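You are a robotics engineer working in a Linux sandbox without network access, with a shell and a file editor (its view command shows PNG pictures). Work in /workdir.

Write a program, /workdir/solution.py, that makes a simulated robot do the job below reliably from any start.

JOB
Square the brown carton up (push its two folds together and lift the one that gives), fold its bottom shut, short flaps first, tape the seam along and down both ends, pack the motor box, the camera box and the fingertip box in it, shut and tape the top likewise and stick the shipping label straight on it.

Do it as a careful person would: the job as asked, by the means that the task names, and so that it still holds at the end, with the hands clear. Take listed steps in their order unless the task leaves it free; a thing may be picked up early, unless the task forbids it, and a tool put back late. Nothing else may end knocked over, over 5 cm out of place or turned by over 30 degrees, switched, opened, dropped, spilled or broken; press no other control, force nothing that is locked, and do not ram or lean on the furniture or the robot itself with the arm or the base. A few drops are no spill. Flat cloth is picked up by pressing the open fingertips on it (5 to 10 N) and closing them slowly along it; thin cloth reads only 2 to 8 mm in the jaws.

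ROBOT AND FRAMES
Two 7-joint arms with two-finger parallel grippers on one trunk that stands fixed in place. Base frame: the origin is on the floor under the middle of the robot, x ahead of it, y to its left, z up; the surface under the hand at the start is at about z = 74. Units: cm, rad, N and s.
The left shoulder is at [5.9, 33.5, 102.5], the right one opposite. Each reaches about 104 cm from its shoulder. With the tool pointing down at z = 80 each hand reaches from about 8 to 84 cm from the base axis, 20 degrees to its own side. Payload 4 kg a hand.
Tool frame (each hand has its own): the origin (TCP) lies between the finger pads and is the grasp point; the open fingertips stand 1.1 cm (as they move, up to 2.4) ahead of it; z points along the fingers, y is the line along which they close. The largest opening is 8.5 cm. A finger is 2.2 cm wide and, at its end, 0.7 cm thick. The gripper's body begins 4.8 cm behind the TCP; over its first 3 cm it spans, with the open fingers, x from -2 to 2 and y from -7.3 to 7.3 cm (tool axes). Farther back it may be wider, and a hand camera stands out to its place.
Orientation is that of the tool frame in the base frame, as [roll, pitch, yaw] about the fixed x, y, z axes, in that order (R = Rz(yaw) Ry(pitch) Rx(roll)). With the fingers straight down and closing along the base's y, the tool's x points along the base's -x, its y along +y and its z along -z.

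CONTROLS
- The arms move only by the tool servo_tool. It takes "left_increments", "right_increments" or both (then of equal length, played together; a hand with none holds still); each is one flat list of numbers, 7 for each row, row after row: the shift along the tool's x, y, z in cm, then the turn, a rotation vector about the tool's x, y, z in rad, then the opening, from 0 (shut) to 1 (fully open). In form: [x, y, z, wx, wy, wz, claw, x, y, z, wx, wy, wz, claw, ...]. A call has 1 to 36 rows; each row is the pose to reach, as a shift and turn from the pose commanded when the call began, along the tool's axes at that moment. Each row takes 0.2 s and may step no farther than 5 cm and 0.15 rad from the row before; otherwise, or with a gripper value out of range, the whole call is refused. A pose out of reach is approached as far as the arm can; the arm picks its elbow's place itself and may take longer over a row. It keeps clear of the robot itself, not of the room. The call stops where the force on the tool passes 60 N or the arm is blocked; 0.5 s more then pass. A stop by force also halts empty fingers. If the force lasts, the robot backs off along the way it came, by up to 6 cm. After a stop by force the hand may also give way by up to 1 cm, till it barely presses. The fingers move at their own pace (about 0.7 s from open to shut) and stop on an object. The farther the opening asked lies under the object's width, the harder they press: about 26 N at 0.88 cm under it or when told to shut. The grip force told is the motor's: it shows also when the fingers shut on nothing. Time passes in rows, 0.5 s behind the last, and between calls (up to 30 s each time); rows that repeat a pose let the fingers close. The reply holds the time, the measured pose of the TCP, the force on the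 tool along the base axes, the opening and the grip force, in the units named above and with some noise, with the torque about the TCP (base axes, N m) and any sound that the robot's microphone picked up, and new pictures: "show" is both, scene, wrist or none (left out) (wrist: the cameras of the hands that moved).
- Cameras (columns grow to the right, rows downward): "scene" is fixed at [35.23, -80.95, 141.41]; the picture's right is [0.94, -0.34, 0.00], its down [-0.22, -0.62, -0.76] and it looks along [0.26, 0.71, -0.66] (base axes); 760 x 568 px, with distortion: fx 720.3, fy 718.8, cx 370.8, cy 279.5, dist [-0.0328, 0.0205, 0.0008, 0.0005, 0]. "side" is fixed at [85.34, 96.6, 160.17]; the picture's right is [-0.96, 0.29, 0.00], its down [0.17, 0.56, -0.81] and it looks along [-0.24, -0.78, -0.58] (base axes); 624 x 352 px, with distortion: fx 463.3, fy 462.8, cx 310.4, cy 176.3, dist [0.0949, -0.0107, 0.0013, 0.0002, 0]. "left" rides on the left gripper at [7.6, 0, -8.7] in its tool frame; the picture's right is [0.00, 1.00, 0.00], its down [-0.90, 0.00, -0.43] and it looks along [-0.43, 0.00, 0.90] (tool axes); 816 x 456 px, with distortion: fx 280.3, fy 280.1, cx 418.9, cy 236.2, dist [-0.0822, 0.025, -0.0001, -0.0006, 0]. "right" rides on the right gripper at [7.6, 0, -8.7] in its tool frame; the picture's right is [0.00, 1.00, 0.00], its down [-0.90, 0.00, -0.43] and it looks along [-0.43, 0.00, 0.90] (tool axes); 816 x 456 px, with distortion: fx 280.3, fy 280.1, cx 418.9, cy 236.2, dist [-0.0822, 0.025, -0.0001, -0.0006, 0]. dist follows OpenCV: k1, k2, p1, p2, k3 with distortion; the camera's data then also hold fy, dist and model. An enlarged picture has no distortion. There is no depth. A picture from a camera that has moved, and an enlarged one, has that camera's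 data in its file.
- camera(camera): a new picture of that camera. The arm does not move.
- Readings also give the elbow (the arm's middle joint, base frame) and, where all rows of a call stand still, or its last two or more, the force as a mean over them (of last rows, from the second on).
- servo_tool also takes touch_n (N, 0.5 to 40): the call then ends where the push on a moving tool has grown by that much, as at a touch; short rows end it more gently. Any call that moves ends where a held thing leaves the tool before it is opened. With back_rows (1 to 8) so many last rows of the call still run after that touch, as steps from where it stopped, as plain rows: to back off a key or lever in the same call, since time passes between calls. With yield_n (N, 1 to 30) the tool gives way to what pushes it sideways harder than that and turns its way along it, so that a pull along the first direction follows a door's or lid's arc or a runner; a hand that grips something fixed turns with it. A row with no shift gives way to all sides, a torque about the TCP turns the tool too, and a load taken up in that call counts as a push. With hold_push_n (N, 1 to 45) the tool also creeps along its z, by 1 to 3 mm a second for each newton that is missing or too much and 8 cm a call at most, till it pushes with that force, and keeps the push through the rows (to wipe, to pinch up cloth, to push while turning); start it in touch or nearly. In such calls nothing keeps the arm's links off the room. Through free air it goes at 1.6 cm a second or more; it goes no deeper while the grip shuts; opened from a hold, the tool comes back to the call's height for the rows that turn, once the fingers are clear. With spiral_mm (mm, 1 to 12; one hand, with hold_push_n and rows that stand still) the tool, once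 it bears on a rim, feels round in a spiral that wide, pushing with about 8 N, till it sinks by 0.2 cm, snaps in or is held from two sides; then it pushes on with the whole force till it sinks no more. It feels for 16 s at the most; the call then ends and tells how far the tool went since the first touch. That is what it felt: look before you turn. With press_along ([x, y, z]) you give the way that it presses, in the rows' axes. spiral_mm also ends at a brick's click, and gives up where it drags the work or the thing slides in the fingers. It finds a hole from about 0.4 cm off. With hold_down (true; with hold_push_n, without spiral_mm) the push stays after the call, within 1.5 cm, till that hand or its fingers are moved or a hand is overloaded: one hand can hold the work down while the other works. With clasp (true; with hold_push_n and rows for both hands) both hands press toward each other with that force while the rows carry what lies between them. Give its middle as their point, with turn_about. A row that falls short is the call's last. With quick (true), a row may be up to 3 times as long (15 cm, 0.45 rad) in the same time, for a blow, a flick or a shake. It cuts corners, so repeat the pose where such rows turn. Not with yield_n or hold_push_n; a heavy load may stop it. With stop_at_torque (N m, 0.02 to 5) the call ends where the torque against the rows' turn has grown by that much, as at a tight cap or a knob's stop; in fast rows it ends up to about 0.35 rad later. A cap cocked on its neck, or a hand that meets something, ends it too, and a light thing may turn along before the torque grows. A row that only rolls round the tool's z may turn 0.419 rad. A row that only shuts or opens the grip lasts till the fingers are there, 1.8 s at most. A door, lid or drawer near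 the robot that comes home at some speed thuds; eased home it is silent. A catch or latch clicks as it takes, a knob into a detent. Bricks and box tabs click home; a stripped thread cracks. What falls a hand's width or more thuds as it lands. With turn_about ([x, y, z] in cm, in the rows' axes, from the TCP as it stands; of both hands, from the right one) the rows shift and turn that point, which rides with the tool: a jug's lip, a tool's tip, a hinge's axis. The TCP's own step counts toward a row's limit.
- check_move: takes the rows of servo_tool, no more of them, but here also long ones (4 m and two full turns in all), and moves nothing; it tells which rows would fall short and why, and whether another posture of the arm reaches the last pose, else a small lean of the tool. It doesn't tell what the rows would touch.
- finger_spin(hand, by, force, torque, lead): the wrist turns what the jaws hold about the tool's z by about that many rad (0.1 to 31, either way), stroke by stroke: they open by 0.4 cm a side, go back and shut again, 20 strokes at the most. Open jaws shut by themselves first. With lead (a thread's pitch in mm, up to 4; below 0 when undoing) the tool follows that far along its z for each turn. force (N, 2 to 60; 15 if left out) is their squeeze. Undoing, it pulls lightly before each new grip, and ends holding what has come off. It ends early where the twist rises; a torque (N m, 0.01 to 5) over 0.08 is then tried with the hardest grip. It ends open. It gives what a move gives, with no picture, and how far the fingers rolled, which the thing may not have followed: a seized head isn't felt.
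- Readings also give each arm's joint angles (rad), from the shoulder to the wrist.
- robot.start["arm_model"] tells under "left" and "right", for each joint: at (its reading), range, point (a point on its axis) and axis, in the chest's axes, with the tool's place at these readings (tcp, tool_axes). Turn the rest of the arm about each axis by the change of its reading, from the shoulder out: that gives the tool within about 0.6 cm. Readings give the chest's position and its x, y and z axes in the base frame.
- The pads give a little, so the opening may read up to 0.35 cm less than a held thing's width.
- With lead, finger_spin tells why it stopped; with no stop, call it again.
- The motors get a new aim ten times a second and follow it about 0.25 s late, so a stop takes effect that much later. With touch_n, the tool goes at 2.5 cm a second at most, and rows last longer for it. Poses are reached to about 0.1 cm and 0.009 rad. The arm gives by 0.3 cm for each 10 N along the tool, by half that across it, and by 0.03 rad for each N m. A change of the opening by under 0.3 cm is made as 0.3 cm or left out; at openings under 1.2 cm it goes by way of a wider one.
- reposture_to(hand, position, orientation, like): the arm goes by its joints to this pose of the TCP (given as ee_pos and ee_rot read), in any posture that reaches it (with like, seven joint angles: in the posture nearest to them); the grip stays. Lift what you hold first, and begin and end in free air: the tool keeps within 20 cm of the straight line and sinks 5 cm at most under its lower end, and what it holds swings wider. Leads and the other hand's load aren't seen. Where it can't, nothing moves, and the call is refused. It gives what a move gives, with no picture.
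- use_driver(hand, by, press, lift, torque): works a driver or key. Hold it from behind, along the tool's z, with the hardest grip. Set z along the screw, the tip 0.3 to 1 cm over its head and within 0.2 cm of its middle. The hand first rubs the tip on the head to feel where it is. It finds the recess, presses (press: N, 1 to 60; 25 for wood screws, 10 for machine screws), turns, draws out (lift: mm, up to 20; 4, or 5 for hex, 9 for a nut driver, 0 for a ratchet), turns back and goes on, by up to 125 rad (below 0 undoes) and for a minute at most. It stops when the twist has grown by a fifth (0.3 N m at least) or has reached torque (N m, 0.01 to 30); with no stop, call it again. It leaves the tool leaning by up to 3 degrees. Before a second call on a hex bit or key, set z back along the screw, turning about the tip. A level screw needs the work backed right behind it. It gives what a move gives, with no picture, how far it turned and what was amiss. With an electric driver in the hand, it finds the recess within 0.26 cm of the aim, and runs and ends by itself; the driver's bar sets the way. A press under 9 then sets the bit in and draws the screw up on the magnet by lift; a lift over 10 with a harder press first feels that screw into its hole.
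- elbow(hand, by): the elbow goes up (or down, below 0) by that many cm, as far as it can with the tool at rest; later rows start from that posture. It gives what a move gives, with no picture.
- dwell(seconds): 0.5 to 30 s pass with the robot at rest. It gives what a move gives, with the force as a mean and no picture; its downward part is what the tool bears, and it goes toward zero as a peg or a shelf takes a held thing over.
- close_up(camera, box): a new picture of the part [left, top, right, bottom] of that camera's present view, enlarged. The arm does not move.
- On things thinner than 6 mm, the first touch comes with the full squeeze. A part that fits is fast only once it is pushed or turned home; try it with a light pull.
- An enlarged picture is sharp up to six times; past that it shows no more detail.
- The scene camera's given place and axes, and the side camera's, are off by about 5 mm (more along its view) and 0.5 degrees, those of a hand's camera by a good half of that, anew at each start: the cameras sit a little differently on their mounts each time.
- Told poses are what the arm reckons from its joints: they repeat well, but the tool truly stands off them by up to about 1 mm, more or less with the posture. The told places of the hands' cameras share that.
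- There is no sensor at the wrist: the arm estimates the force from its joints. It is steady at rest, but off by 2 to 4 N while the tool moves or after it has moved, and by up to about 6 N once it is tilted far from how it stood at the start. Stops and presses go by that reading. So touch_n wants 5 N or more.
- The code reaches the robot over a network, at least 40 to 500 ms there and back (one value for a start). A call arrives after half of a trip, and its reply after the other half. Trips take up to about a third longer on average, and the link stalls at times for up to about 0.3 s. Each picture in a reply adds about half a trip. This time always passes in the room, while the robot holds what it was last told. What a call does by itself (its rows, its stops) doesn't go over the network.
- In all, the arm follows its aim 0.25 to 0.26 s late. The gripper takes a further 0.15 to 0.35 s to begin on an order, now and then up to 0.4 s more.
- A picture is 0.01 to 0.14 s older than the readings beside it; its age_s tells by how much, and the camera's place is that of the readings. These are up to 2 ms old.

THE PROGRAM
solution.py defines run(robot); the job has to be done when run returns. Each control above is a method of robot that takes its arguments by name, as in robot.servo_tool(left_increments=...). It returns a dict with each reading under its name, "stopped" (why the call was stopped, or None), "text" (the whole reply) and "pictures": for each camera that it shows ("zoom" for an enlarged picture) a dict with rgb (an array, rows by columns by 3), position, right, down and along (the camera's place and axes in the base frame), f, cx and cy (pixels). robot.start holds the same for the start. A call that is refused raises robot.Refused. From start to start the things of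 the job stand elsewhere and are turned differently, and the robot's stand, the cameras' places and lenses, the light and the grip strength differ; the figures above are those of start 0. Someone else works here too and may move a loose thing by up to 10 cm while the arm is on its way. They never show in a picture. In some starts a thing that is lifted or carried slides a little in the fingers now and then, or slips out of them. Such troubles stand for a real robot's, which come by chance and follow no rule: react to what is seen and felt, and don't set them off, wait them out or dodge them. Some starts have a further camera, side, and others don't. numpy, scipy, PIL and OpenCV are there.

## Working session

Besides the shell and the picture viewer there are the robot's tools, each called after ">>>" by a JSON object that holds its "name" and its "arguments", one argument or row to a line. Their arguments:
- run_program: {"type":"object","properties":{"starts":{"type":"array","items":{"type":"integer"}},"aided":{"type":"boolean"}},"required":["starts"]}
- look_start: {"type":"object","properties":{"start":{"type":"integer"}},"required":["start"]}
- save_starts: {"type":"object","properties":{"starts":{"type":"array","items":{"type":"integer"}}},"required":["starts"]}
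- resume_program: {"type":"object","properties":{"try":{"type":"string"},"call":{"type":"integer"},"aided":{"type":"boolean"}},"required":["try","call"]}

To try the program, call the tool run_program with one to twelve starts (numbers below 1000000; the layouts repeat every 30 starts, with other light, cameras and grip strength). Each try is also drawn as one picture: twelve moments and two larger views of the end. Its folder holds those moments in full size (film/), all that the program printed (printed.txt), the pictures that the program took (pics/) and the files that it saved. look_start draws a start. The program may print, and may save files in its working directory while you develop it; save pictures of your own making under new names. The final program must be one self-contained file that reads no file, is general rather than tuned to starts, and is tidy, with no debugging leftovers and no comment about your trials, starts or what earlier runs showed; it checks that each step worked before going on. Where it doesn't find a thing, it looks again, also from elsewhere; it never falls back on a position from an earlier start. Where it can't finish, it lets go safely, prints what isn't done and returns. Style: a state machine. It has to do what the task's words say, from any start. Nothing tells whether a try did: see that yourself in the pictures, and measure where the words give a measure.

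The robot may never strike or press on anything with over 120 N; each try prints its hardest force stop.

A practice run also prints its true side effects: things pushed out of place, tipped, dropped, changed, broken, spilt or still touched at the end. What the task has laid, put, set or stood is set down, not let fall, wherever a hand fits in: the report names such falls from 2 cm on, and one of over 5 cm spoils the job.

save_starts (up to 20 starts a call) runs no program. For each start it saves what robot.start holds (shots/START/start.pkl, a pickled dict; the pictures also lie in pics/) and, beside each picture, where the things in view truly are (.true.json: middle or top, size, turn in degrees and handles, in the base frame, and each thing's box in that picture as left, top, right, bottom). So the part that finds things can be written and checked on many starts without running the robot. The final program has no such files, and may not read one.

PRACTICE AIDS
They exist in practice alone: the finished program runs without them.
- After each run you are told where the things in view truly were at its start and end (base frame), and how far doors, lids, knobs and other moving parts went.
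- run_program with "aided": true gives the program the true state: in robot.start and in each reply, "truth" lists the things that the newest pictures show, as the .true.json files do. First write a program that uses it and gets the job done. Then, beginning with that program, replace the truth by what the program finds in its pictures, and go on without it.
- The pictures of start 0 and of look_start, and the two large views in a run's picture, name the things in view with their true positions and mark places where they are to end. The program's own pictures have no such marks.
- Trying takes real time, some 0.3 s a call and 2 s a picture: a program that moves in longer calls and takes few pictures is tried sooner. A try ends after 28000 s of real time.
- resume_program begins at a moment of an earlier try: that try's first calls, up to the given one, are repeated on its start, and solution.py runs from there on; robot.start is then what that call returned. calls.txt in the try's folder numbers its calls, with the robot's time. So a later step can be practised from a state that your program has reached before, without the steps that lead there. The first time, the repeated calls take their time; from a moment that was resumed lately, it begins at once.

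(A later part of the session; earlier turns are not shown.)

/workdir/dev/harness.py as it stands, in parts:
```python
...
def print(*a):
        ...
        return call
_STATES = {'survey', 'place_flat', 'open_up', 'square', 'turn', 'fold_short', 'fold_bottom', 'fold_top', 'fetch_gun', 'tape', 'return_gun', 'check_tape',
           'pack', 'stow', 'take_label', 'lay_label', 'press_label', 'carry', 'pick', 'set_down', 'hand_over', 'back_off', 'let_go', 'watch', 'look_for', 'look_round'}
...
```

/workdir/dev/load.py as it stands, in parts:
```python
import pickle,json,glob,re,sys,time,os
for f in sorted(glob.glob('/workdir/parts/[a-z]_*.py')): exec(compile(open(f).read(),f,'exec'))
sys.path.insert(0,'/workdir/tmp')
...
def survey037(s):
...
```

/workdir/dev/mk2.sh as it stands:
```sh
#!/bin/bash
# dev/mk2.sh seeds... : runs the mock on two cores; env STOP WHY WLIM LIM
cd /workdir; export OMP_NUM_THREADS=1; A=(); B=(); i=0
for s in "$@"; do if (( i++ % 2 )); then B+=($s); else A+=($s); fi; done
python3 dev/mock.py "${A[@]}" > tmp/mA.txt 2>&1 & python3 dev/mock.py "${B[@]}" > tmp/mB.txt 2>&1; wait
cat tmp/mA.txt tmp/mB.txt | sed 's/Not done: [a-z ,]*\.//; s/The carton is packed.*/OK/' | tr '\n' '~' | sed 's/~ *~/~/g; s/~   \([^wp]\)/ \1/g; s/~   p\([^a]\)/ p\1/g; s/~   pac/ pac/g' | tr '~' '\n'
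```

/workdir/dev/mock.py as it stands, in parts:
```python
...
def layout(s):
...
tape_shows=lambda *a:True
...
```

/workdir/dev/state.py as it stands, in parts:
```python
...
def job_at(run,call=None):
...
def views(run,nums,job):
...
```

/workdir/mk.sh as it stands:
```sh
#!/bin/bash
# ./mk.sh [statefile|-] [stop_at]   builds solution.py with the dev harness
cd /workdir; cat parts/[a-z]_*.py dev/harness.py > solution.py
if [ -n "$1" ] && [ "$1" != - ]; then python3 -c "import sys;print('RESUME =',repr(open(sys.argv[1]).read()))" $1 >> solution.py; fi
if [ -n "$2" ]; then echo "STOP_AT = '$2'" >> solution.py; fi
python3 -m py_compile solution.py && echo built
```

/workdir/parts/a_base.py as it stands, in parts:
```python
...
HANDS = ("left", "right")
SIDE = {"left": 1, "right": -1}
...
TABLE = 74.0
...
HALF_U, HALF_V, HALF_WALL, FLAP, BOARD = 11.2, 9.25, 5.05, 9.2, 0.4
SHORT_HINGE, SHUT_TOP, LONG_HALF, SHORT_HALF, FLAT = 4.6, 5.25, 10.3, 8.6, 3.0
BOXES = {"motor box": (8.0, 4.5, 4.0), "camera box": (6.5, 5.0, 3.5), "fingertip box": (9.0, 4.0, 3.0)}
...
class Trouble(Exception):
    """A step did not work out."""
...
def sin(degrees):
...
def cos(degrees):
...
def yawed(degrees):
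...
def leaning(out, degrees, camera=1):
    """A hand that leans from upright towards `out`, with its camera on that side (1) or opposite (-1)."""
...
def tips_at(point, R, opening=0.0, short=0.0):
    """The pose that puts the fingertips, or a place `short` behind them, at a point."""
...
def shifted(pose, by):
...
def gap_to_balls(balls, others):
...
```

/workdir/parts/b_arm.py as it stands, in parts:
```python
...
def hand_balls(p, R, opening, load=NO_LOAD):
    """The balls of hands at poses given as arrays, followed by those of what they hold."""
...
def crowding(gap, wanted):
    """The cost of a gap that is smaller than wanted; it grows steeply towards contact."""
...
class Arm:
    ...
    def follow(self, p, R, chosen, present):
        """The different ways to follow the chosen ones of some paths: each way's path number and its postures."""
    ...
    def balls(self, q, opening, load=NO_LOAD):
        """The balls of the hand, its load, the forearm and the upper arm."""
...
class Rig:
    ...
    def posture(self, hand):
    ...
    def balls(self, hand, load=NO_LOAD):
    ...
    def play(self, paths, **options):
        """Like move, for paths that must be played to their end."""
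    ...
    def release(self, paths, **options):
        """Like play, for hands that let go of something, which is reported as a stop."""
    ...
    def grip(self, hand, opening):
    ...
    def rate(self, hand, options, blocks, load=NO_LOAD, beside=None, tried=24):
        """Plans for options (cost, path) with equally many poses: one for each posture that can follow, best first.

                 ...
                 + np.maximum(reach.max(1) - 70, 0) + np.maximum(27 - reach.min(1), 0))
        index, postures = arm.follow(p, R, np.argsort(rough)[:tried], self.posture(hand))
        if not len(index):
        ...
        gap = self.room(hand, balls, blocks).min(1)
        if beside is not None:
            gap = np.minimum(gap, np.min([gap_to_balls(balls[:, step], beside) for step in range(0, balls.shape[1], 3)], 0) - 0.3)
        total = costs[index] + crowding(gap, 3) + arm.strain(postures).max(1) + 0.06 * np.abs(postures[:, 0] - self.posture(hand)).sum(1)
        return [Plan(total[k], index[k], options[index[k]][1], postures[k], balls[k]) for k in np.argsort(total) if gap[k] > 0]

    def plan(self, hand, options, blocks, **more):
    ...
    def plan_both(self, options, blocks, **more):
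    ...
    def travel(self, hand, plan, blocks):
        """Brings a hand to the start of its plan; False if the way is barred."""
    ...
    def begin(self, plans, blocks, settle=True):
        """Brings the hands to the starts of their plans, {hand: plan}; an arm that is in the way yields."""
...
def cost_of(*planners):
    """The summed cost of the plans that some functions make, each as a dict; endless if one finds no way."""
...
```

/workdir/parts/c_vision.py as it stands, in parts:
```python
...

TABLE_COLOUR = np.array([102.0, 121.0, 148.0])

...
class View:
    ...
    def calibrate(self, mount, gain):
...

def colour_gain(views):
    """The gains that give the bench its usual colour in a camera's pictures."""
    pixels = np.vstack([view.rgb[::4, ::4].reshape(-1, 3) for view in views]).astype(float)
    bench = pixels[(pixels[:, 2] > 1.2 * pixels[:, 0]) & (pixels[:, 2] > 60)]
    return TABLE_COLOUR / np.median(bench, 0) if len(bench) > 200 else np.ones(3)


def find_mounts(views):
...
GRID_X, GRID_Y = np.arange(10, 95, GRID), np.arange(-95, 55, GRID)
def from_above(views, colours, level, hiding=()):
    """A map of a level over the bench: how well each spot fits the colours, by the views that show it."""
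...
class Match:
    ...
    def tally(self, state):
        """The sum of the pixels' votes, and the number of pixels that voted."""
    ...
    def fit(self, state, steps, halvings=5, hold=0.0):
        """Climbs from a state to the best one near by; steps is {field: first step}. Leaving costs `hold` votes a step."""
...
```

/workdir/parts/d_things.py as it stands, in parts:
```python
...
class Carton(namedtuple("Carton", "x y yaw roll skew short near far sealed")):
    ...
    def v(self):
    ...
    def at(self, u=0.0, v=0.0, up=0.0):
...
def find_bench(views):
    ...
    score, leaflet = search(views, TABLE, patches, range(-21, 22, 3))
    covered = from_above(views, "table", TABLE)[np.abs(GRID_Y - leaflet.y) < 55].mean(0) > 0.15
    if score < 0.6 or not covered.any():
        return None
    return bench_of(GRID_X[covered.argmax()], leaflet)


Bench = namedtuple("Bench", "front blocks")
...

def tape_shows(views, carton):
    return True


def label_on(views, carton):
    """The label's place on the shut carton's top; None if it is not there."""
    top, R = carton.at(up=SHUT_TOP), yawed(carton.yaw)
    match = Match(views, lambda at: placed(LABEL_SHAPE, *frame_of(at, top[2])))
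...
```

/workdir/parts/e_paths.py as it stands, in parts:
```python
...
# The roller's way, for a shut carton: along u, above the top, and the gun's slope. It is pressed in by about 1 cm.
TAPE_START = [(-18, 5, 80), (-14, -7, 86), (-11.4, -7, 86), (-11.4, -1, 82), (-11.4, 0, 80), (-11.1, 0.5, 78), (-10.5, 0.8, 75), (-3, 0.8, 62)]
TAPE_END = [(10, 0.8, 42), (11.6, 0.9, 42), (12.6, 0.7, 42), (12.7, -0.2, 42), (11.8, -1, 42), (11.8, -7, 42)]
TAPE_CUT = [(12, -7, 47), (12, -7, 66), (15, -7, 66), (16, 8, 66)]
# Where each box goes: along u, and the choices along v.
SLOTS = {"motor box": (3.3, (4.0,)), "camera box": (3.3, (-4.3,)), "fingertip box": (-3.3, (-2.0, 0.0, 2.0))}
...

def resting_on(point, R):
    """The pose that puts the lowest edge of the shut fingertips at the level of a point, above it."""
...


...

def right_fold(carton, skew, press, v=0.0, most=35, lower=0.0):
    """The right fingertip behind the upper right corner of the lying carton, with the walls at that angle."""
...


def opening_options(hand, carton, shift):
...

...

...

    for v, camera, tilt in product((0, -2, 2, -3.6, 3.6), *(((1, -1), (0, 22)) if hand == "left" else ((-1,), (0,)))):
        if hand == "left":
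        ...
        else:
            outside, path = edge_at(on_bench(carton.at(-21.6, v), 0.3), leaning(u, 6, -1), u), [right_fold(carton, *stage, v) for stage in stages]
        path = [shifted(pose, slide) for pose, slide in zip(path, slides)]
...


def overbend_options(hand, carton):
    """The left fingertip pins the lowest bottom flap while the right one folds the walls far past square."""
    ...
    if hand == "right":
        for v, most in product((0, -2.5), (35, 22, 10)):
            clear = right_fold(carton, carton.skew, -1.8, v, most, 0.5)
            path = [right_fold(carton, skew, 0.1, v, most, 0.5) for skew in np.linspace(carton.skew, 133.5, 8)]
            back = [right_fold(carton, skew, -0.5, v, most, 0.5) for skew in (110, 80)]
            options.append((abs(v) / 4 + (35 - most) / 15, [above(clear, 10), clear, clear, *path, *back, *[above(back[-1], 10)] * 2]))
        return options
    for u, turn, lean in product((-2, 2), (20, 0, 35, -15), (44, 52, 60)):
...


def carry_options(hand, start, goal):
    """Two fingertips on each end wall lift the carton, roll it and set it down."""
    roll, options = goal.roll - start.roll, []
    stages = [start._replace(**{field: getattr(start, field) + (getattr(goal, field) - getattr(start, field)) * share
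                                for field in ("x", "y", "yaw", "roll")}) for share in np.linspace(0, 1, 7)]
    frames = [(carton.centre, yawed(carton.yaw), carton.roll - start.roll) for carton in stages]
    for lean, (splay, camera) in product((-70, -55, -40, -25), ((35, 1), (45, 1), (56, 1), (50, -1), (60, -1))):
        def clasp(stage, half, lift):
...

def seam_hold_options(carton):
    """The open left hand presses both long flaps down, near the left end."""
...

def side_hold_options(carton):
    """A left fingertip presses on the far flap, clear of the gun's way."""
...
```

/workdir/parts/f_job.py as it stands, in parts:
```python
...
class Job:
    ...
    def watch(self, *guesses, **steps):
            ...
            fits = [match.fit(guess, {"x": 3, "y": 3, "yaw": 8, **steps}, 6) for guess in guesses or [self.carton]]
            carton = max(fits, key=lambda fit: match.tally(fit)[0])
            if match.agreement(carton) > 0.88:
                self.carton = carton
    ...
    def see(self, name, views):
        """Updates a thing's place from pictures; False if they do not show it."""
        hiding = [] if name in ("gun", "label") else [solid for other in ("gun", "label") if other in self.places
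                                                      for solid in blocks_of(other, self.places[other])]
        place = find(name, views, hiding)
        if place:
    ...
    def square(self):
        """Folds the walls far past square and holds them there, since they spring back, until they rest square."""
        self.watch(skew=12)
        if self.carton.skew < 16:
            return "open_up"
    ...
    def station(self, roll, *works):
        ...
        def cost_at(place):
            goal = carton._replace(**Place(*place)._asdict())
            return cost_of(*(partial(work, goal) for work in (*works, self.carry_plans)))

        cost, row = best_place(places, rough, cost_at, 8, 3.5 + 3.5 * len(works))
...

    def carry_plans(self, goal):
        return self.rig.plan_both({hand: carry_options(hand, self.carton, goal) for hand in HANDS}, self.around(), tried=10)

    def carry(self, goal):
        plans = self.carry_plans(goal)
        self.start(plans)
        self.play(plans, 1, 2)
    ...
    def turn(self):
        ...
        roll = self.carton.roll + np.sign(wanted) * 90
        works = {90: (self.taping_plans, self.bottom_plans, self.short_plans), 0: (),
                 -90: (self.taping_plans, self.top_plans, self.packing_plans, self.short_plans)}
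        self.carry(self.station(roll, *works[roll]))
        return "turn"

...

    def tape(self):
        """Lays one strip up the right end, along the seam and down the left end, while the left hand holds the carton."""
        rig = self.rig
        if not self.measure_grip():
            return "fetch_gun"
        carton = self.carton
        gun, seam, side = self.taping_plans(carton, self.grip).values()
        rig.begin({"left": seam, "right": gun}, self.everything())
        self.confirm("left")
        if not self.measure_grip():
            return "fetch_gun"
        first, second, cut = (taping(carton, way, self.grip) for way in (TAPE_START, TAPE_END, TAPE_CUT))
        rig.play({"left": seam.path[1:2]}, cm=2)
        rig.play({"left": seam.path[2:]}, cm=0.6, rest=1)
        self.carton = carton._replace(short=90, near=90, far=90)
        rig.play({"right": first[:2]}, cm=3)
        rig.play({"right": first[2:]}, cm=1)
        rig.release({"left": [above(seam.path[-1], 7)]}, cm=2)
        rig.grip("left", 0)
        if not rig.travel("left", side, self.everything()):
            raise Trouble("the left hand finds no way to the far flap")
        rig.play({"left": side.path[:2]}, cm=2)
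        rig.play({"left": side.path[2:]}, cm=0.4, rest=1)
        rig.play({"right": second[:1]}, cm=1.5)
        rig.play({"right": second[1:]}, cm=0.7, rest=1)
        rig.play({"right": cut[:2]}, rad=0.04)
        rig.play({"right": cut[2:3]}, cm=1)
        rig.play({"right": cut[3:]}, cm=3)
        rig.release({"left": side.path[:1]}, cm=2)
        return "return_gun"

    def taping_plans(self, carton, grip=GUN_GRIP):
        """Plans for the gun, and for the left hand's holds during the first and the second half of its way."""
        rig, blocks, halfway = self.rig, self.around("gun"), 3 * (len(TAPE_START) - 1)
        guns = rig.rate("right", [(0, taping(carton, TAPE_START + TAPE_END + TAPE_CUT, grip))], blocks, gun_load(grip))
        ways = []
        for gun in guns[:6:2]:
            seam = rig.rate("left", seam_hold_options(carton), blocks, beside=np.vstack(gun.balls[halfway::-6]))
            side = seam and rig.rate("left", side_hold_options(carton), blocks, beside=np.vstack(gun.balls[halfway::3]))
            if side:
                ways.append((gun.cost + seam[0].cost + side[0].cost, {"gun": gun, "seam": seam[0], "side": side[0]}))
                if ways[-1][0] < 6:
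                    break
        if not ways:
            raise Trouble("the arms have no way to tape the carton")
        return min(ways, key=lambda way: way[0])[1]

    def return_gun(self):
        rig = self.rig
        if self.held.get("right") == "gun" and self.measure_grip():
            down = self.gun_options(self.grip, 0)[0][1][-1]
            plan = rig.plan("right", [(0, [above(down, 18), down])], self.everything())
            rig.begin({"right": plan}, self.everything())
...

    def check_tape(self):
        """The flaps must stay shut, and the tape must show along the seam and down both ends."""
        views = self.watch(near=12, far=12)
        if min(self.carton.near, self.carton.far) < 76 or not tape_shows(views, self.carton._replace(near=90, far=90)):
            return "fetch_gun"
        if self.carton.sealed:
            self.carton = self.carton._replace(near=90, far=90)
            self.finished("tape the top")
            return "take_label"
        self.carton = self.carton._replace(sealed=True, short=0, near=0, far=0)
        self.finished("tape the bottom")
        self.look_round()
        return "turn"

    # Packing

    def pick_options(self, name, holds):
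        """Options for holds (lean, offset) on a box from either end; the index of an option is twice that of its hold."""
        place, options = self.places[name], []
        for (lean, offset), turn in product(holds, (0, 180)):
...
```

View /workdir/tmp/v.png

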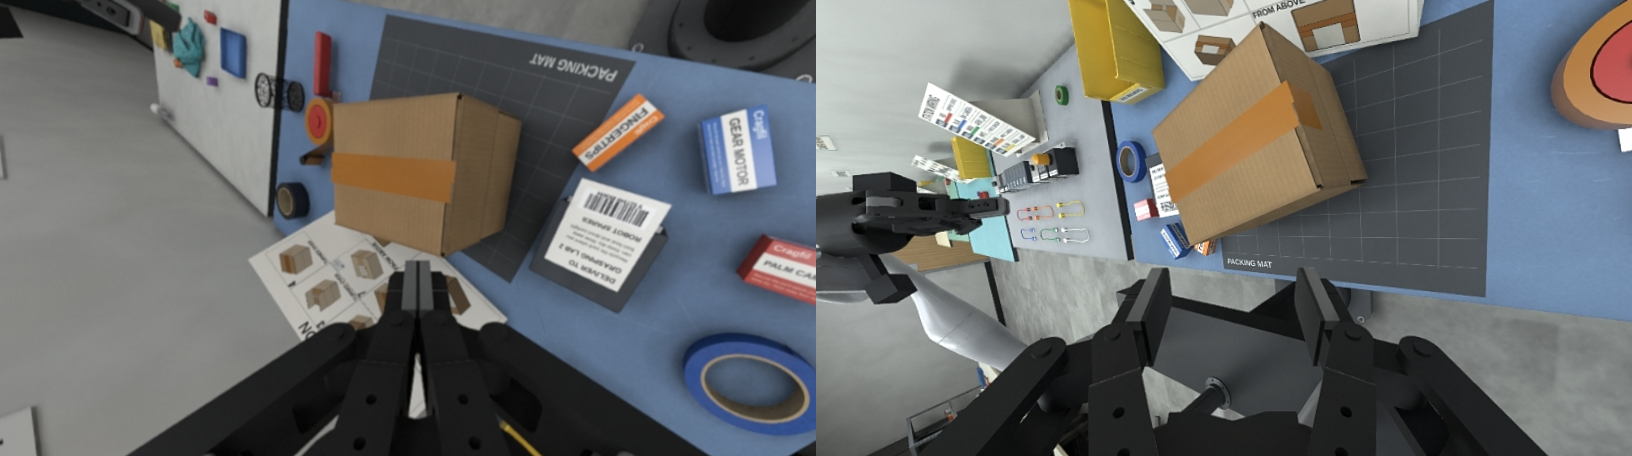

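```bash
cd /workdir
cat > tmp/t1.py <<'EOF'
exec(open('/workdir/dev/state.py').read())
ims=[]
for s in (0,5,17):
    J=job_at(f'040_start{s}',15); V=views(f'040_start{s}',range(1,9),J)
    m=from_above(V,'table',TABLE); ims.append(np.clip(m*255,0,255).astype(np.uint8))
    print(s,J.places['gun'].x-22,J.bench.front,np.round(m[np.abs(GRID_Y+25)<55].mean(0)[:70:2],2))
cv2.imwrite('tmp/v.png',cv2.resize(np.hstack(ims),None,fx=2,fy=2))
EOF
python3 tmp/t1.py; grep -h "" runs/029*/printed.txt | cut -c1-200 | head -40
```

```text
0 33.95 10.0 [0.2  0.22 0.21 0.21 0.2  0.2  0.15 0.25 0.23 0.26 0.09 0.09 0.08 0.08
 0.07 0.06 0.05 0.05 0.03 0.02 0.02 0.02 0.03 0.03 0.39 0.41 0.38 0.36
 0.39 0.39 0.39 0.39 0.36 0.34 0.31]
5 28.9 29.0 [0.   0.   0.   0.   0.   0.   0.   0.   0.   0.   0.   0.   0.   0.
 0.   0.   0.   0.   0.   0.73 0.53 0.53 0.52 0.46 0.42 0.39 0.38 0.36
 0.37 0.38 0.4  0.42 0.43 0.36 0.38]
17 29.0 28.5 [0.   0.   0.   0.   0.   0.   0.   0.   0.   0.   0.   0.   0.   0.
 0.   0.   0.   0.   0.   0.92 0.51 0.49 0.48 0.48 0.46 0.44 0.41 0.39
 0.39 0.42 0.46 0.49 0.51 0.5  0.47]
s t409 [-1. -0. 15.] [ 0. -0. -2.] Bbf:90 fbf:90 ftf:0 lbf:97 ltf:0 lw:88 rbf:96 rw:88 [34.8, -16.8, 88.2] -90.0 90
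  ~~ heard: rip, rip, rip, rip 417.6
mid L [-1.  1. 20.] R [-1. -3.  4.] [-0.1   0.07  0.25]
STOP: stopped in row 1 (left hand): the held thing left the tool; the commanded pose is now the 
  ~~ heard: rip 422.4
hold L [-1.  1. 13.] R [-0.  1.  8.] [-0.23  0.17  0.1 ]
[46.1, 36.32, 114.89]
[48.0, 35.21, 104.29]
  ~~ heard: rip, rip, rip 428.1
end L [-1. -0. 13.] R [-0. -0.  4.] [-0.37  0.34 -0.01]
  ~~ heard: rip, rip 430.9
corner L [-0. -2. 14.] R [-1.  3. -3.] [1.28 0.23 0.3 ] gun d [ 0.2 -0.1  0.1] h [-9.1 -1.8  0.4]
  ~~ heard: rip 434.0
down L [ 0. -2. 14.] R [ 0.  5. -1.] [1.26 0.41 0.18] gun d [ 0.2 -0.1  0.1] h [-9.1 -1.8  0.3]
  ~~ heard: snap 435.9
47 L [-0. -2. 14.] R [ 0.  4. -4.] [ 1.07  0.29 -0.13]
52 L [ 0. -2. 14.] R [-0.  5. -1.] [0.97 0.19 0.  ]
57 L [ 0. -3. 13.] R [-1.  6. -0.] [ 0.76  0.19 -0.1 ]
62 L [ 0. -4. 13.] R [-0.  9.  4.] [ 1.    0.29 -0.06]
67 L [ 0. -5. 13.] R [ 0. 11.  7.] [ 1.22  0.34 -0.07]
away L [-1. -4. 13.] R [ 0. -0. -2.] [0.43 0.23 0.12]
away L [-0. -4. 13.] R [ 1.  1. -3.] [ 0.22  0.41 -0.01] gun d [ 0.2 -0.   0. ] h [-9.1 -1.7  0.3]
```

View /workdir/tmp/v.png

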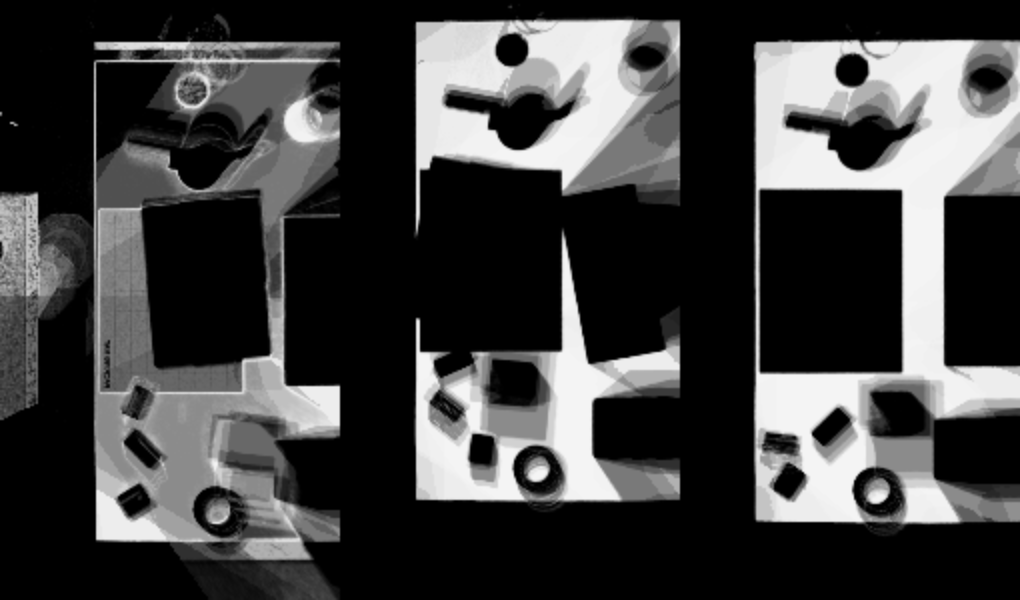

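```bash
cd /workdir && ls -d runs/037* | wc -l; ls shots | wc -l; cat > tmp/t1.py <<'EOF'
exec(open('/workdir/dev/state.py').read())
def gain2(views):
    pixels=np.vstack([cv2.blur(view.rgb,(5,5))[::4,::4].reshape(-1,3) for view in views]).astype(float)+1
    pixels=pixels[pixels.max(1)>50]
    bl=np.log(pixels[:,2]/pixels[:,0])
    return pixels,bl
S={}
for d in sorted(glob.glob('runs/037_start*')):
    s=int(d.split('start')[1]); S['037_%d'%s]=survey037(s)
for s in (0,5,17):
    J=job_at(f'040_start{s}',15); V=views(f'040_start{s}',range(1,9),J); S['040_%d'%s]={'left':V[::2],'right':V[1::2]}
for k,VV in S.items():
    for h in HANDS:
        px,bl=gain2(VV[h]); q=np.percentile(bl,[50,70,80,85,90,95,98])
        ref=np.percentile(bl,90); b=np.median(px[np.abs(bl-ref)<.08],0)
        print(k,h[0],np.round(TABLE_COLOUR/colour_gain(VV[h])),b,np.round(q,2))
cv2.imwrite('tmp/v.png',cv2.resize(np.vstack([np.hstack([v.rgb[:,:,::-1] for v in S['040_0'][h]]) for h in HANDS]),None,fx=.45,fy=.45))
EOF
python3 tmp/t1.py
```

```text
8
30
037_0 l [ 72.  93. 121.] [ 75.  97. 126.] [0.13 0.2  0.47 0.5  0.51 0.53 0.55]
037_0 r [ 88. 116. 140.] [ 85. 120. 163.] [0.26 0.47 0.62 0.63 0.65 0.68 0.7 ]
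037_1 l [ 88.  99. 115.] [ 90. 100. 115.] [-0.16 -0.11  0.17  0.23  0.25  0.26  0.28]
037_1 r [ 98. 113. 133.] [ 99. 115. 135.] [-0.14 -0.05  0.27  0.29  0.31  0.32  0.34]
037_16 l [104. 124. 139.] [106. 125. 140.] [-0.09 -0.05  0.26  0.27  0.29  0.3   0.32]
037_16 r [135. 155. 176.] [136. 156. 178.] [-0.12  0.09  0.24  0.26  0.28  0.3   0.31]
037_2 l [ 91. 104. 125.] [ 93. 105. 126.] [-0.09 -0.05  0.28  0.29  0.31  0.33  0.34]
037_2 r [ 93. 111. 135.] [ 95. 112. 137.] [-0.07  0.17  0.34  0.36  0.37  0.39  0.4 ]
037_23 l [109. 132. 162.] [111. 135. 165.] [0.   0.04 0.31 0.37 0.39 0.41 0.42]
037_23 r [114. 134. 160.] [116. 136. 162.] [-0.07  0.03  0.31  0.33  0.35  0.36  0.39]
037_4 l [104. 114. 132.] [106. 116. 133.] [-0.15 -0.11  0.19  0.21  0.23  0.24  0.25]
037_4 r [116. 133. 160.] [118. 135. 161.] [-0.09  0.15  0.29  0.31  0.33  0.34  0.35]
037_6 l [ 86. 104. 132.] [ 88.5 107.  135. ] [0.03 0.05 0.38 0.4  0.42 0.43 0.45]
037_6 r [65. 78. 98.] [66. 79. 99.] [-0.06  0.21  0.38  0.39  0.41  0.43  0.44]
037_7 l [ 96. 112. 133.] [ 97. 114. 134.] [-0.1  -0.05  0.26  0.3   0.32  0.34  0.35]
037_7 r [ 96. 118. 143.] [ 98. 120. 145.] [-0.03  0.04  0.35  0.38  0.4   0.42  0.44]
040_0 l [ 69.  89. 116.] [ 71.   92.  119.5] [0.12 0.19 0.47 0.5  0.52 0.54 0.55]
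040_0 r [ 88. 114. 137.] [ 82. 115. 156.] [0.23 0.36 0.62 0.64 0.66 0.68 0.7 ]
040_5 l [ 85. 104. 130.] [ 86. 106. 131.] [0.   0.05 0.31 0.39 0.41 0.43 0.45]
040_5 r [ 98. 123. 154.] [ 99. 125. 156.] [0.03 0.13 0.42 0.44 0.46 0.49 0.5 ]
040_17 l [ 94. 107. 126.] [ 96. 109. 127.] [-0.11 -0.06  0.25  0.27  0.28  0.3   0.31]
040_17 r [ 83.  95. 113.] [ 84.  96. 114.] [-0.14  0.23  0.27  0.29  0.3   0.32  0.33]
```

View /workdir/tmp/v.png

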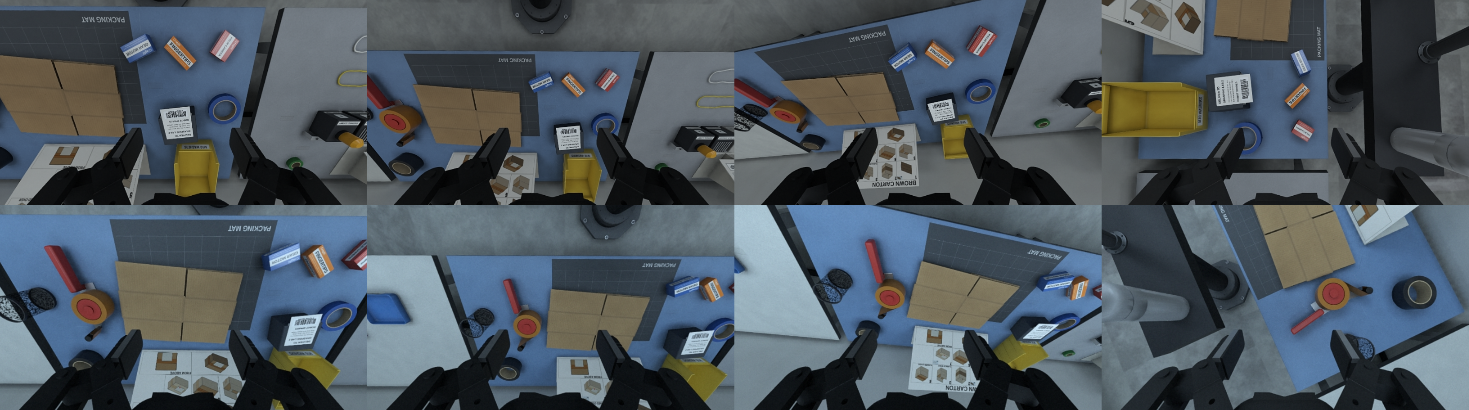

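```bash
cd /workdir && cat > tmp/ed.py <<'EOF'
import glob
def sub(old,new,count=1):
    hits=[f for f in glob.glob('/workdir/parts/[a-z]_*.py') if old in open(f).read()]
    assert len(hits)==1,(len(hits),old[:80]); s=open(hits[0]).read(); assert s.count(old)==count,(s.count(old),old[:80])
    open(hits[0],'w').write(s.replace(old,new))
def redef(name,new):
    """replace a def (top-level or method) by new text"""
    import re
    for f in glob.glob('/workdir/parts/[a-z]_*.py'):
        L=open(f).read().split('\n'); idx=[i for i,l in enumerate(L) if re.match(r'( {4})?def %s\('%name,l) and (l.startswith(' ')==new.startswith(' ') or not new)]
        if not idx: continue
        assert len(idx)==1,(name,idx); i=idx[0]; ind=len(L[i])-len(L[i].lstrip()); j=i+1
        while j<len(L) and (not L[j].strip() or len(L[j])-len(L[j].lstrip())>ind): j+=1
        if new:
            while not L[j-1].strip(): j-=1
        L[i:j]=new.rstrip('\n').split('\n') if new else []; open(f,'w').write('\n'.join(L)); return
    raise KeyError(name)
EOF
cat > tmp/p1.py <<'EOF'
exec(open('/workdir/tmp/ed.py').read())
redef('colour_gain','''def colour_gain(views):
    """The gains that give the bench, the bluest large surface, its usual colour in a camera's pictures."""
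    pixels = np.vstack([cv2.blur(view.rgb, (5, 5))[::4, ::4].reshape(-1, 3) for view in views]) + 1.0
    pixels = pixels[pixels.max(1) > 45]
    blueness = np.log(pixels[:, 2] / pixels[:, 0])
    return TABLE_COLOUR / np.median(pixels[np.abs(blueness - np.percentile(blueness, 90)) < 0.08], 0)
''')
sub('TABLE_COLOUR = np.array([102.0, 121.0, 148.0])','TABLE_COLOUR = np.array([103.5, 123.0, 150.0])')
sub('''    covered = from_above(views, "table", TABLE)[np.abs(GRID_Y - leaflet.y) < 55].mean(0) > 0.15
    if score < 0.6 or not covered.any():
        return None
    return bench_of(GRID_X[covered.argmax()], leaflet)
''','''    covered = from_above(views, "table", TABLE)[np.abs(GRID_Y - leaflet.y) < 55].mean(0)
    rise = (covered[4:] - covered[:-4])[GRID_X[4:] < leaflet.x - 30]
    if score < 0.6 or rise.max(initial=0) < 0.15:
        return None
    return bench_of(GRID_X[4 + np.argmax(rise > rise.max() / 2)], leaflet)
''')
sub('''def tape_shows(views, carton):
    return True
''','''def tape_shows(views, carton):
    """Whether the tape shows on both ends and all along the seam; None if the pictures do not tell."""
    contrasts = tape_contrasts(views, carton)
    if (contrasts < 0.17).any():
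        return False
    return True if np.isfinite(contrasts[[0, -1]]).all() and np.isnan(contrasts).sum() < 4 else None
''')
redef('resting_on','''def resting_on(point, R, opening=0.0):
    """The pose that puts the lowest edge of the fingertips at the level of a point, above it."""
    return above(tips_at(point, R, opening), 1.1 * abs(R[2, 0]) + 0.7 * abs(R[2, 1]))
''')
redef('right_fold','')
sub('''    for v, camera, tilt in product((0, -2, 2, -3.6, 3.6),''','''    def right_fold(skew, press, v):
        hinge, push = on_bench(carton.at(-1.9, v), 0.65), 0.45 * skew
        point = hinge + u * (press * cos(push) - 18.2 * cos(skew)) + Z * (18.2 * sin(skew) - 0.6 * press * sin(push))
        return edge_at(point, leaning(u, np.interp(skew, [2, 90], [6, 35]), -1), u, short=1.0)

    for v, camera, tilt in product((0, -2, 2, -3.6, 3.6),''')
sub('[right_fold(carton, *stage, v) for stage in stages]','[right_fold(*stage, v) for stage in stages]')
sub('''        for v, most in product((0, -2.5), (35, 22, 10)):
            clear = right_fold(carton, carton.skew, -1.8, v, most, 0.5)
            path = [right_fold(carton, skew, 0.1, v, most, 0.5) for skew in np.linspace(carton.skew, 133.5, 8)]
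            back = [right_fold(carton, skew, -0.5, v, most, 0.5) for skew in (110, 80)]
            options.append((abs(v) / 4 + (35 - most) / 15, [above(clear, 10), clear, clear, *path, *back, *[above(back[-1], 10)] * 2]))
''','''        for v, lean, camera in product((0, -2.5), (20, 10), (-1, 1)):
            path = [behind_right_wall(carton, skew, v, lean, camera) for skew in (*np.linspace(carton.skew, 137.5, 8), 110, 78)]
            clear = shifted(path[0], -carton.u * 2.6)
            options.append((abs(v) / 4 + (20 - lean) / 10, [above(clear, 10), clear, clear, *path, *[above(path[-1], 10)] * 2]))
''')
sub('''def overbend_options(hand, carton):''','''def behind_right_wall(carton, skew, v, lean, camera):
    """The right fingertip hooked behind the upper edge of the lying carton's right wall, with the walls at that angle."""
    def up_the_wall(angle):
        return Z * sin(angle) - carton.u * cos(angle)

    edge = on_bench(carton.at(HALF_V * cos(carton.skew) - HALF_U, v), 0.25) + up_the_wall(skew) * 18.5 + up_the_wall(skew - 90) * BOARD / 2
    return edge_at(edge - up_the_wall(max(skew, 90 - lean)) * 2.6, leaning(carton.u, -lean, camera), carton.u)


def overbend_options(hand, carton):''')
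sub('''def carry_options(hand, start, goal):
    """Two fingertips on each end wall lift the carton, roll it and set it down."""
    roll, options = goal.roll - start.roll, []
    stages = [start._replace(**{field: getattr(start, field) + (getattr(goal, field) - getattr(start, field)) * share
                                for field in ("x", "y", "yaw", "roll")}) for share in np.linspace(0, 1, 7)]
    frames = [(carton.centre, yawed(carton.yaw), carton.roll - start.roll) for carton in stages]
    for lean, (splay, camera) in product((-70, -55, -40, -25),''','''def carry_stages(start, goal):
    return [start._replace(**dict(zip(("x", "y", "yaw", "roll"), values))) for values in np.linspace(start[:4], goal[:4], 7)]


def carry_options(hand, start, goal):
    """Two fingertips on each end wall lift the carton, roll it and set it down."""
    roll, options = goal.roll - start.roll, []
    frames = [(carton.centre, yawed(carton.yaw), carton.roll - start.roll) for carton in carry_stages(start, goal)]
    for lean, (splay, camera) in product((-85, -70, -55, -40, -25),''')
redef('seam_hold_options','')
redef('side_hold_options','''def hold_options(carton, spots, turns, leans, cameras, opening, depth):
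    """The left fingertips press on the shut flaps; the hand leans to the left, and by `turn` to the far side."""
    options = []
    for (u, v), turn, lean, camera in product(spots, turns, leans, cameras):
        down = resting_on(carton.at(u, v, SHUT_TOP - depth), leaning(yawed(-turn) @ carton.u, lean, camera), opening)
        options.append((abs(lean - leans[0]) / 20 + abs(v - spots[0][1]) / 3, [above(down, 6 + 7 * opening), above(down, depth + 1.2), down]))
    return options
''')
sub('''TAPE_START = [(-18, 5, 80), (-14, -7, 86), (-11.4, -7, 86), (-11.4, -1, 82), (-11.4, 0, 80), (-11.1, 0.5, 78), (-10.5, 0.8, 75), (-3, 0.8, 62)]
TAPE_END = [(10, 0.8, 42), (11.6, 0.9, 42), (12.6, 0.7, 42), (12.7, -0.2, 42), (11.8, -1, 42), (11.8, -7, 42)]
TAPE_CUT = [(12, -7, 47), (12, -7, 66), (15, -7, 66), (16, 8, 66)]
''','''TAPE_START = [(-18, 5, 80), (-14, -7, 86), (-11.4, -7, 86), (-11.4, -1, 82), (-11.4, 0, 80), (-11.1, 0.5, 78), (-10.5, 0.7, 75), (-3, 0.7, 62)]
TAPE_MIDDLE = [(10, 0.7, 42)]
TAPE_END = [(11.6, 0.9, 42), (12.6, 0.7, 42), (12.7, -0.2, 42), (11.7, -1, 42), (11.7, -7, 42)]
TAPE_CUT = [(12, -7, 47), (12, -7, 66), (15, -7, 66), (16, 8, 66)]
# How the left hand holds the carton meanwhile: ahead of the gun, beside it, and behind it.
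TAPE_HOLDS = {"ahead": dict(spots=[(7, 0)], turns=[0], leans=[35, 45, 55], cameras=[-1, 1], opening=1.0, depth=1.3),
              "beside": dict(spots=[(5, 7.2), (0, 7.2), (-4, 7.2)], turns=[15, 30, 50], leans=[50, 63], cameras=[-1], opening=0.0, depth=1.1),
              "behind": dict(spots=[(-7, 0), (-3, 0), (-5, 2.5), (-1, 3.5)], turns=[0, 20, 40], leans=[30, 18, 45], cameras=[-1, 1], opening=1.0, depth=1.4)}
''')
sub('''        index, postures = arm.follow(p, R, np.argsort(rough)[:tried], self.posture(hand))''','''        if beside is not None:
            rough += crowding(gap_to_balls(hand_balls(p[:, -1], R[:, -1], opening[:, -1]), beside), 3)
        index, postures = arm.follow(p, R, np.argsort(rough)[:tried], self.posture(hand))''')
redef('tape','''    def tape(self):
        """Lays one strip up the right end, along the seam and down the left end, while the left hand holds the carton."""
        rig = self.rig
        if not self.measure_grip():
            return "fetch_gun"
        carton = self.carton
        gun, ahead, beside, behind = self.taping_plans(carton, self.grip).values()
        rig.begin({"left": ahead, "right": gun}, self.everything())
        self.confirm("left")
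        if not self.measure_grip():
            return "fetch_gun"
        first, middle, last, cut = (taping(carton, way, self.grip) for way in (TAPE_START, TAPE_MIDDLE, TAPE_END, TAPE_CUT))
        self.hold_down(ahead)
        self.carton = carton._replace(short=90, near=90, far=90)
        rig.play({"right": first[:2]}, cm=3)
        rig.play({"right": first[2:]}, cm=1)
        self.hold_down(beside, instead_of=ahead)
        rig.play({"right": middle}, cm=1.5)
        self.hold_down(behind, instead_of=beside)
        rig.play({"right": last}, cm=0.7, rest=1)
        rig.play({"right": cut[:2]}, rad=0.04)
        rig.play({"right": cut[2:3]}, cm=1)
        rig.play({"right": cut[3:]}, cm=3)
        rig.release({"left": behind.path[:1]}, cm=2)
        return "return_gun"

    def hold_down(self, plan, instead_of=None):
        rig = self.rig
        if instead_of:
            rig.release({"left": [above(instead_of.path[-1], 7)]}, cm=2)
            rig.grip("left", 0)
            if not rig.travel("left", plan, self.everything()):
                raise Trouble("the left hand finds no way to its next hold")
        rig.play({"left": plan.path[:1]}, rest=2)
        rig.play({"left": plan.path[1:2]}, cm=2.5)
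        rig.play({"left": plan.path[2:]}, cm=0.6, rest=1)
''')
redef('taping_plans','''    def taping_plans(self, carton, grip=GUN_GRIP):
        """Plans for the gun, and for the left hand's three holds."""
        rig, blocks, first = self.rig, self.around("gun"), 3 * (len(TAPE_START) - 1)
        guns = rig.rate("right", [(0, taping(carton, TAPE_START + TAPE_MIDDLE + TAPE_END + TAPE_CUT, grip))], blocks, gun_load(grip))
        stretches = np.s_[first::-6], np.s_[first:first + 4], np.s_[first + 3::6]
        ways = []
        for gun in guns[:6:2]:
            plans = {"gun": gun}
            for (name, hold), stretch in zip(TAPE_HOLDS.items(), stretches):
                found = rig.rate("left", hold_options(carton, **hold), blocks, beside=np.vstack(gun.balls[stretch]), tried=10)
                if not found:
                    break
                plans[name] = found[0]
            else:
                ways.append((sum(plan.cost for plan in plans.values()), plans))
                if ways[-1][0] < 9:
                    break
        if not ways:
            raise Trouble("the arms have no way to tape the carton")
        return min(ways, key=lambda way: way[0])[1]
''')
sub('''        self.watch(skew=12)
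''','''        self.watch(*(skewed(self.carton, skew) for skew in (30, 60, 90)), skew=12)
''')
sub('''            carton = max(fits, key=lambda fit: match.tally(fit)[0])
''','''            carton = max(fits, key=lambda fit: match.tally(fit)[0] if -5 < fit.skew < 135 else -np.inf)
''')
sub('''            return cost_of(*(partial(work, goal) for work in (*works, self.carry_plans)))
''','''            swept = max(self.placings(stage, [stage[:3]], 2, -9)[0] for stage in carry_stages(self.carton, goal)[1:-1])
            return swept + cost_of(*(partial(work, goal) for work in (*works, partial(self.carry_plans, self.carton))))
''')
sub('''    def carry_plans(self, goal):
        return self.rig.plan_both({hand: carry_options(hand, self.carton, goal) for hand in HANDS}, self.around(), tried=10)

    def carry(self, goal):
        plans = self.carry_plans(goal)
''','''    def carry_plans(self, start, goal):
        return self.rig.plan_both({hand: carry_options(hand, start, goal) for hand in HANDS}, self.around(), tried=10)

    def carry(self, goal):
        plans = self.carry_plans(self.carton, goal)
''')
sub('''        self.carry(self.station(roll, *works[roll]))
''','''        self.make_room(lambda carton: self.carry_plans(carton, carton._replace(roll=roll)))
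        self.carry(self.station(roll, *works[roll]))
''')
sub('''        hiding = [] if name in ("gun", "label") else [solid for other in ("gun", "label") if other in self.places
                                                      for solid in blocks_of(other, self.places[other])]
''','''        hiding = self.carton.blocks() if self.carton else []
        if name in BOXES:
            hiding += [solid for other in ("gun", "label") if other in self.places for solid in blocks_of(other, self.places[other])]
''')
redef('check_tape','''    def check_tape(self):
        """The flaps must stay shut, and the tape must show along the seam and down both ends."""
        views = self.watch(near=12, far=12)
        if min(self.carton.near, self.carton.far) < 76:
            return "fetch_gun"
        self.carton = self.carton._replace(near=90, far=90)
        if tape_shows(views, self.carton) is None:
            ends = {hand: self.carton.at(SIDE[hand] * HALF_U, up=2) for hand in HANDS}
            views += self.look({hand: sights(ends[hand], self.carton.yaw + SIDE[hand] * 100, 40, 30) for hand in HANDS})
        if not tape_shows(views, self.carton):
            return "fetch_gun"
        if self.carton.sealed:
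            self.finished("tape the top")
            return "take_label"
        self.carton = self.carton._replace(sealed=True, short=0, near=0, far=0)
        self.finished("tape the bottom")
        self.look_round()
        return "turn"
''')
EOF
python3 tmp/p1.py && cat > tmp/t1.py <<'EOF'
exec(open('/workdir/dev/state.py').read())
for d in sorted(glob.glob('runs/037_start*')):
    s=int(d.split('start')[1]); VV=survey037(s)
    for h in HANDS:
        g=colour_gain(VV[h])
        for v in VV[h]: v.calibrate(np.zeros(6),g)
    V=VV['left']+VV['right']; b=find_bench(V); print(s,b and b.front,layout(s)[0]['gun'].x-22, [find(n,V) is not None for n in ('gun','label',*BOXES)],find_tape_roll(V))
EOF
python3 tmp/t1.py; LIM=3.5 dev/mk2.sh 17 5
```

```text
0 34.0 33.9 [True, True, True, True, True] Place(x=np.float64(64.0), y=np.float64(32.0), yaw=0.0)
1 18.5 18.9 [True, True, True, True, True] Place(x=np.float64(48.5), y=np.float64(22.0), yaw=0.0)
16 23.5 23.9 [True, True, True, True, True] Place(x=np.float64(53.5), y=np.float64(32.0), yaw=0.0)
2 34.0 33.9 [True, True, True, True, True] Place(x=np.float64(64.0), y=np.float64(32.0), yaw=0.0)
23 38.5 38.9 [True, True, True, True, True] Place(x=np.float64(68.5), y=np.float64(22.5), yaw=0.0)
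4 23.5 23.9 [True, True, True, True, True] Place(x=np.float64(53.5), y=np.float64(36.5), yaw=0.0)
6 33.5 33.9 [True, True, True, True, True] Place(x=np.float64(63.5), y=np.float64(17.0), yaw=0.0)
7 38.5 38.9 [True, True, True, True, True] Place(x=np.float64(68.5), y=np.float64(27.5), yaw=0.0)
== 17 OK @90(48,-20,16)[11] @0(46,-20,8)[2] @-90(48,-20,16)[22, 28, 99, 99, 99, 99, 33, 99] fold_top.l3:3.6 sim 868 s, 305 calls, cpu 77
== 5 pack: no hand can take the camera box @90(44,-26,8)[13] @0(42,-24,8)[2] @-90(46,-30,16)[99, 99, 99, 99, 99, 99, 34, 99] sim 499 s, 182 calls, cpu 76
```

```bash
cd /workdir && ./mk.sh && rm -rf tmp/frozen && mkdir -p tmp/frozen && (WHY=pick_plans WLIM=999 LIM=4.5 nice -n 10 dev/mk2.sh $(seq 0 29) > tmp/mock_all.txt 2>&1 &)
```

```text
built
```

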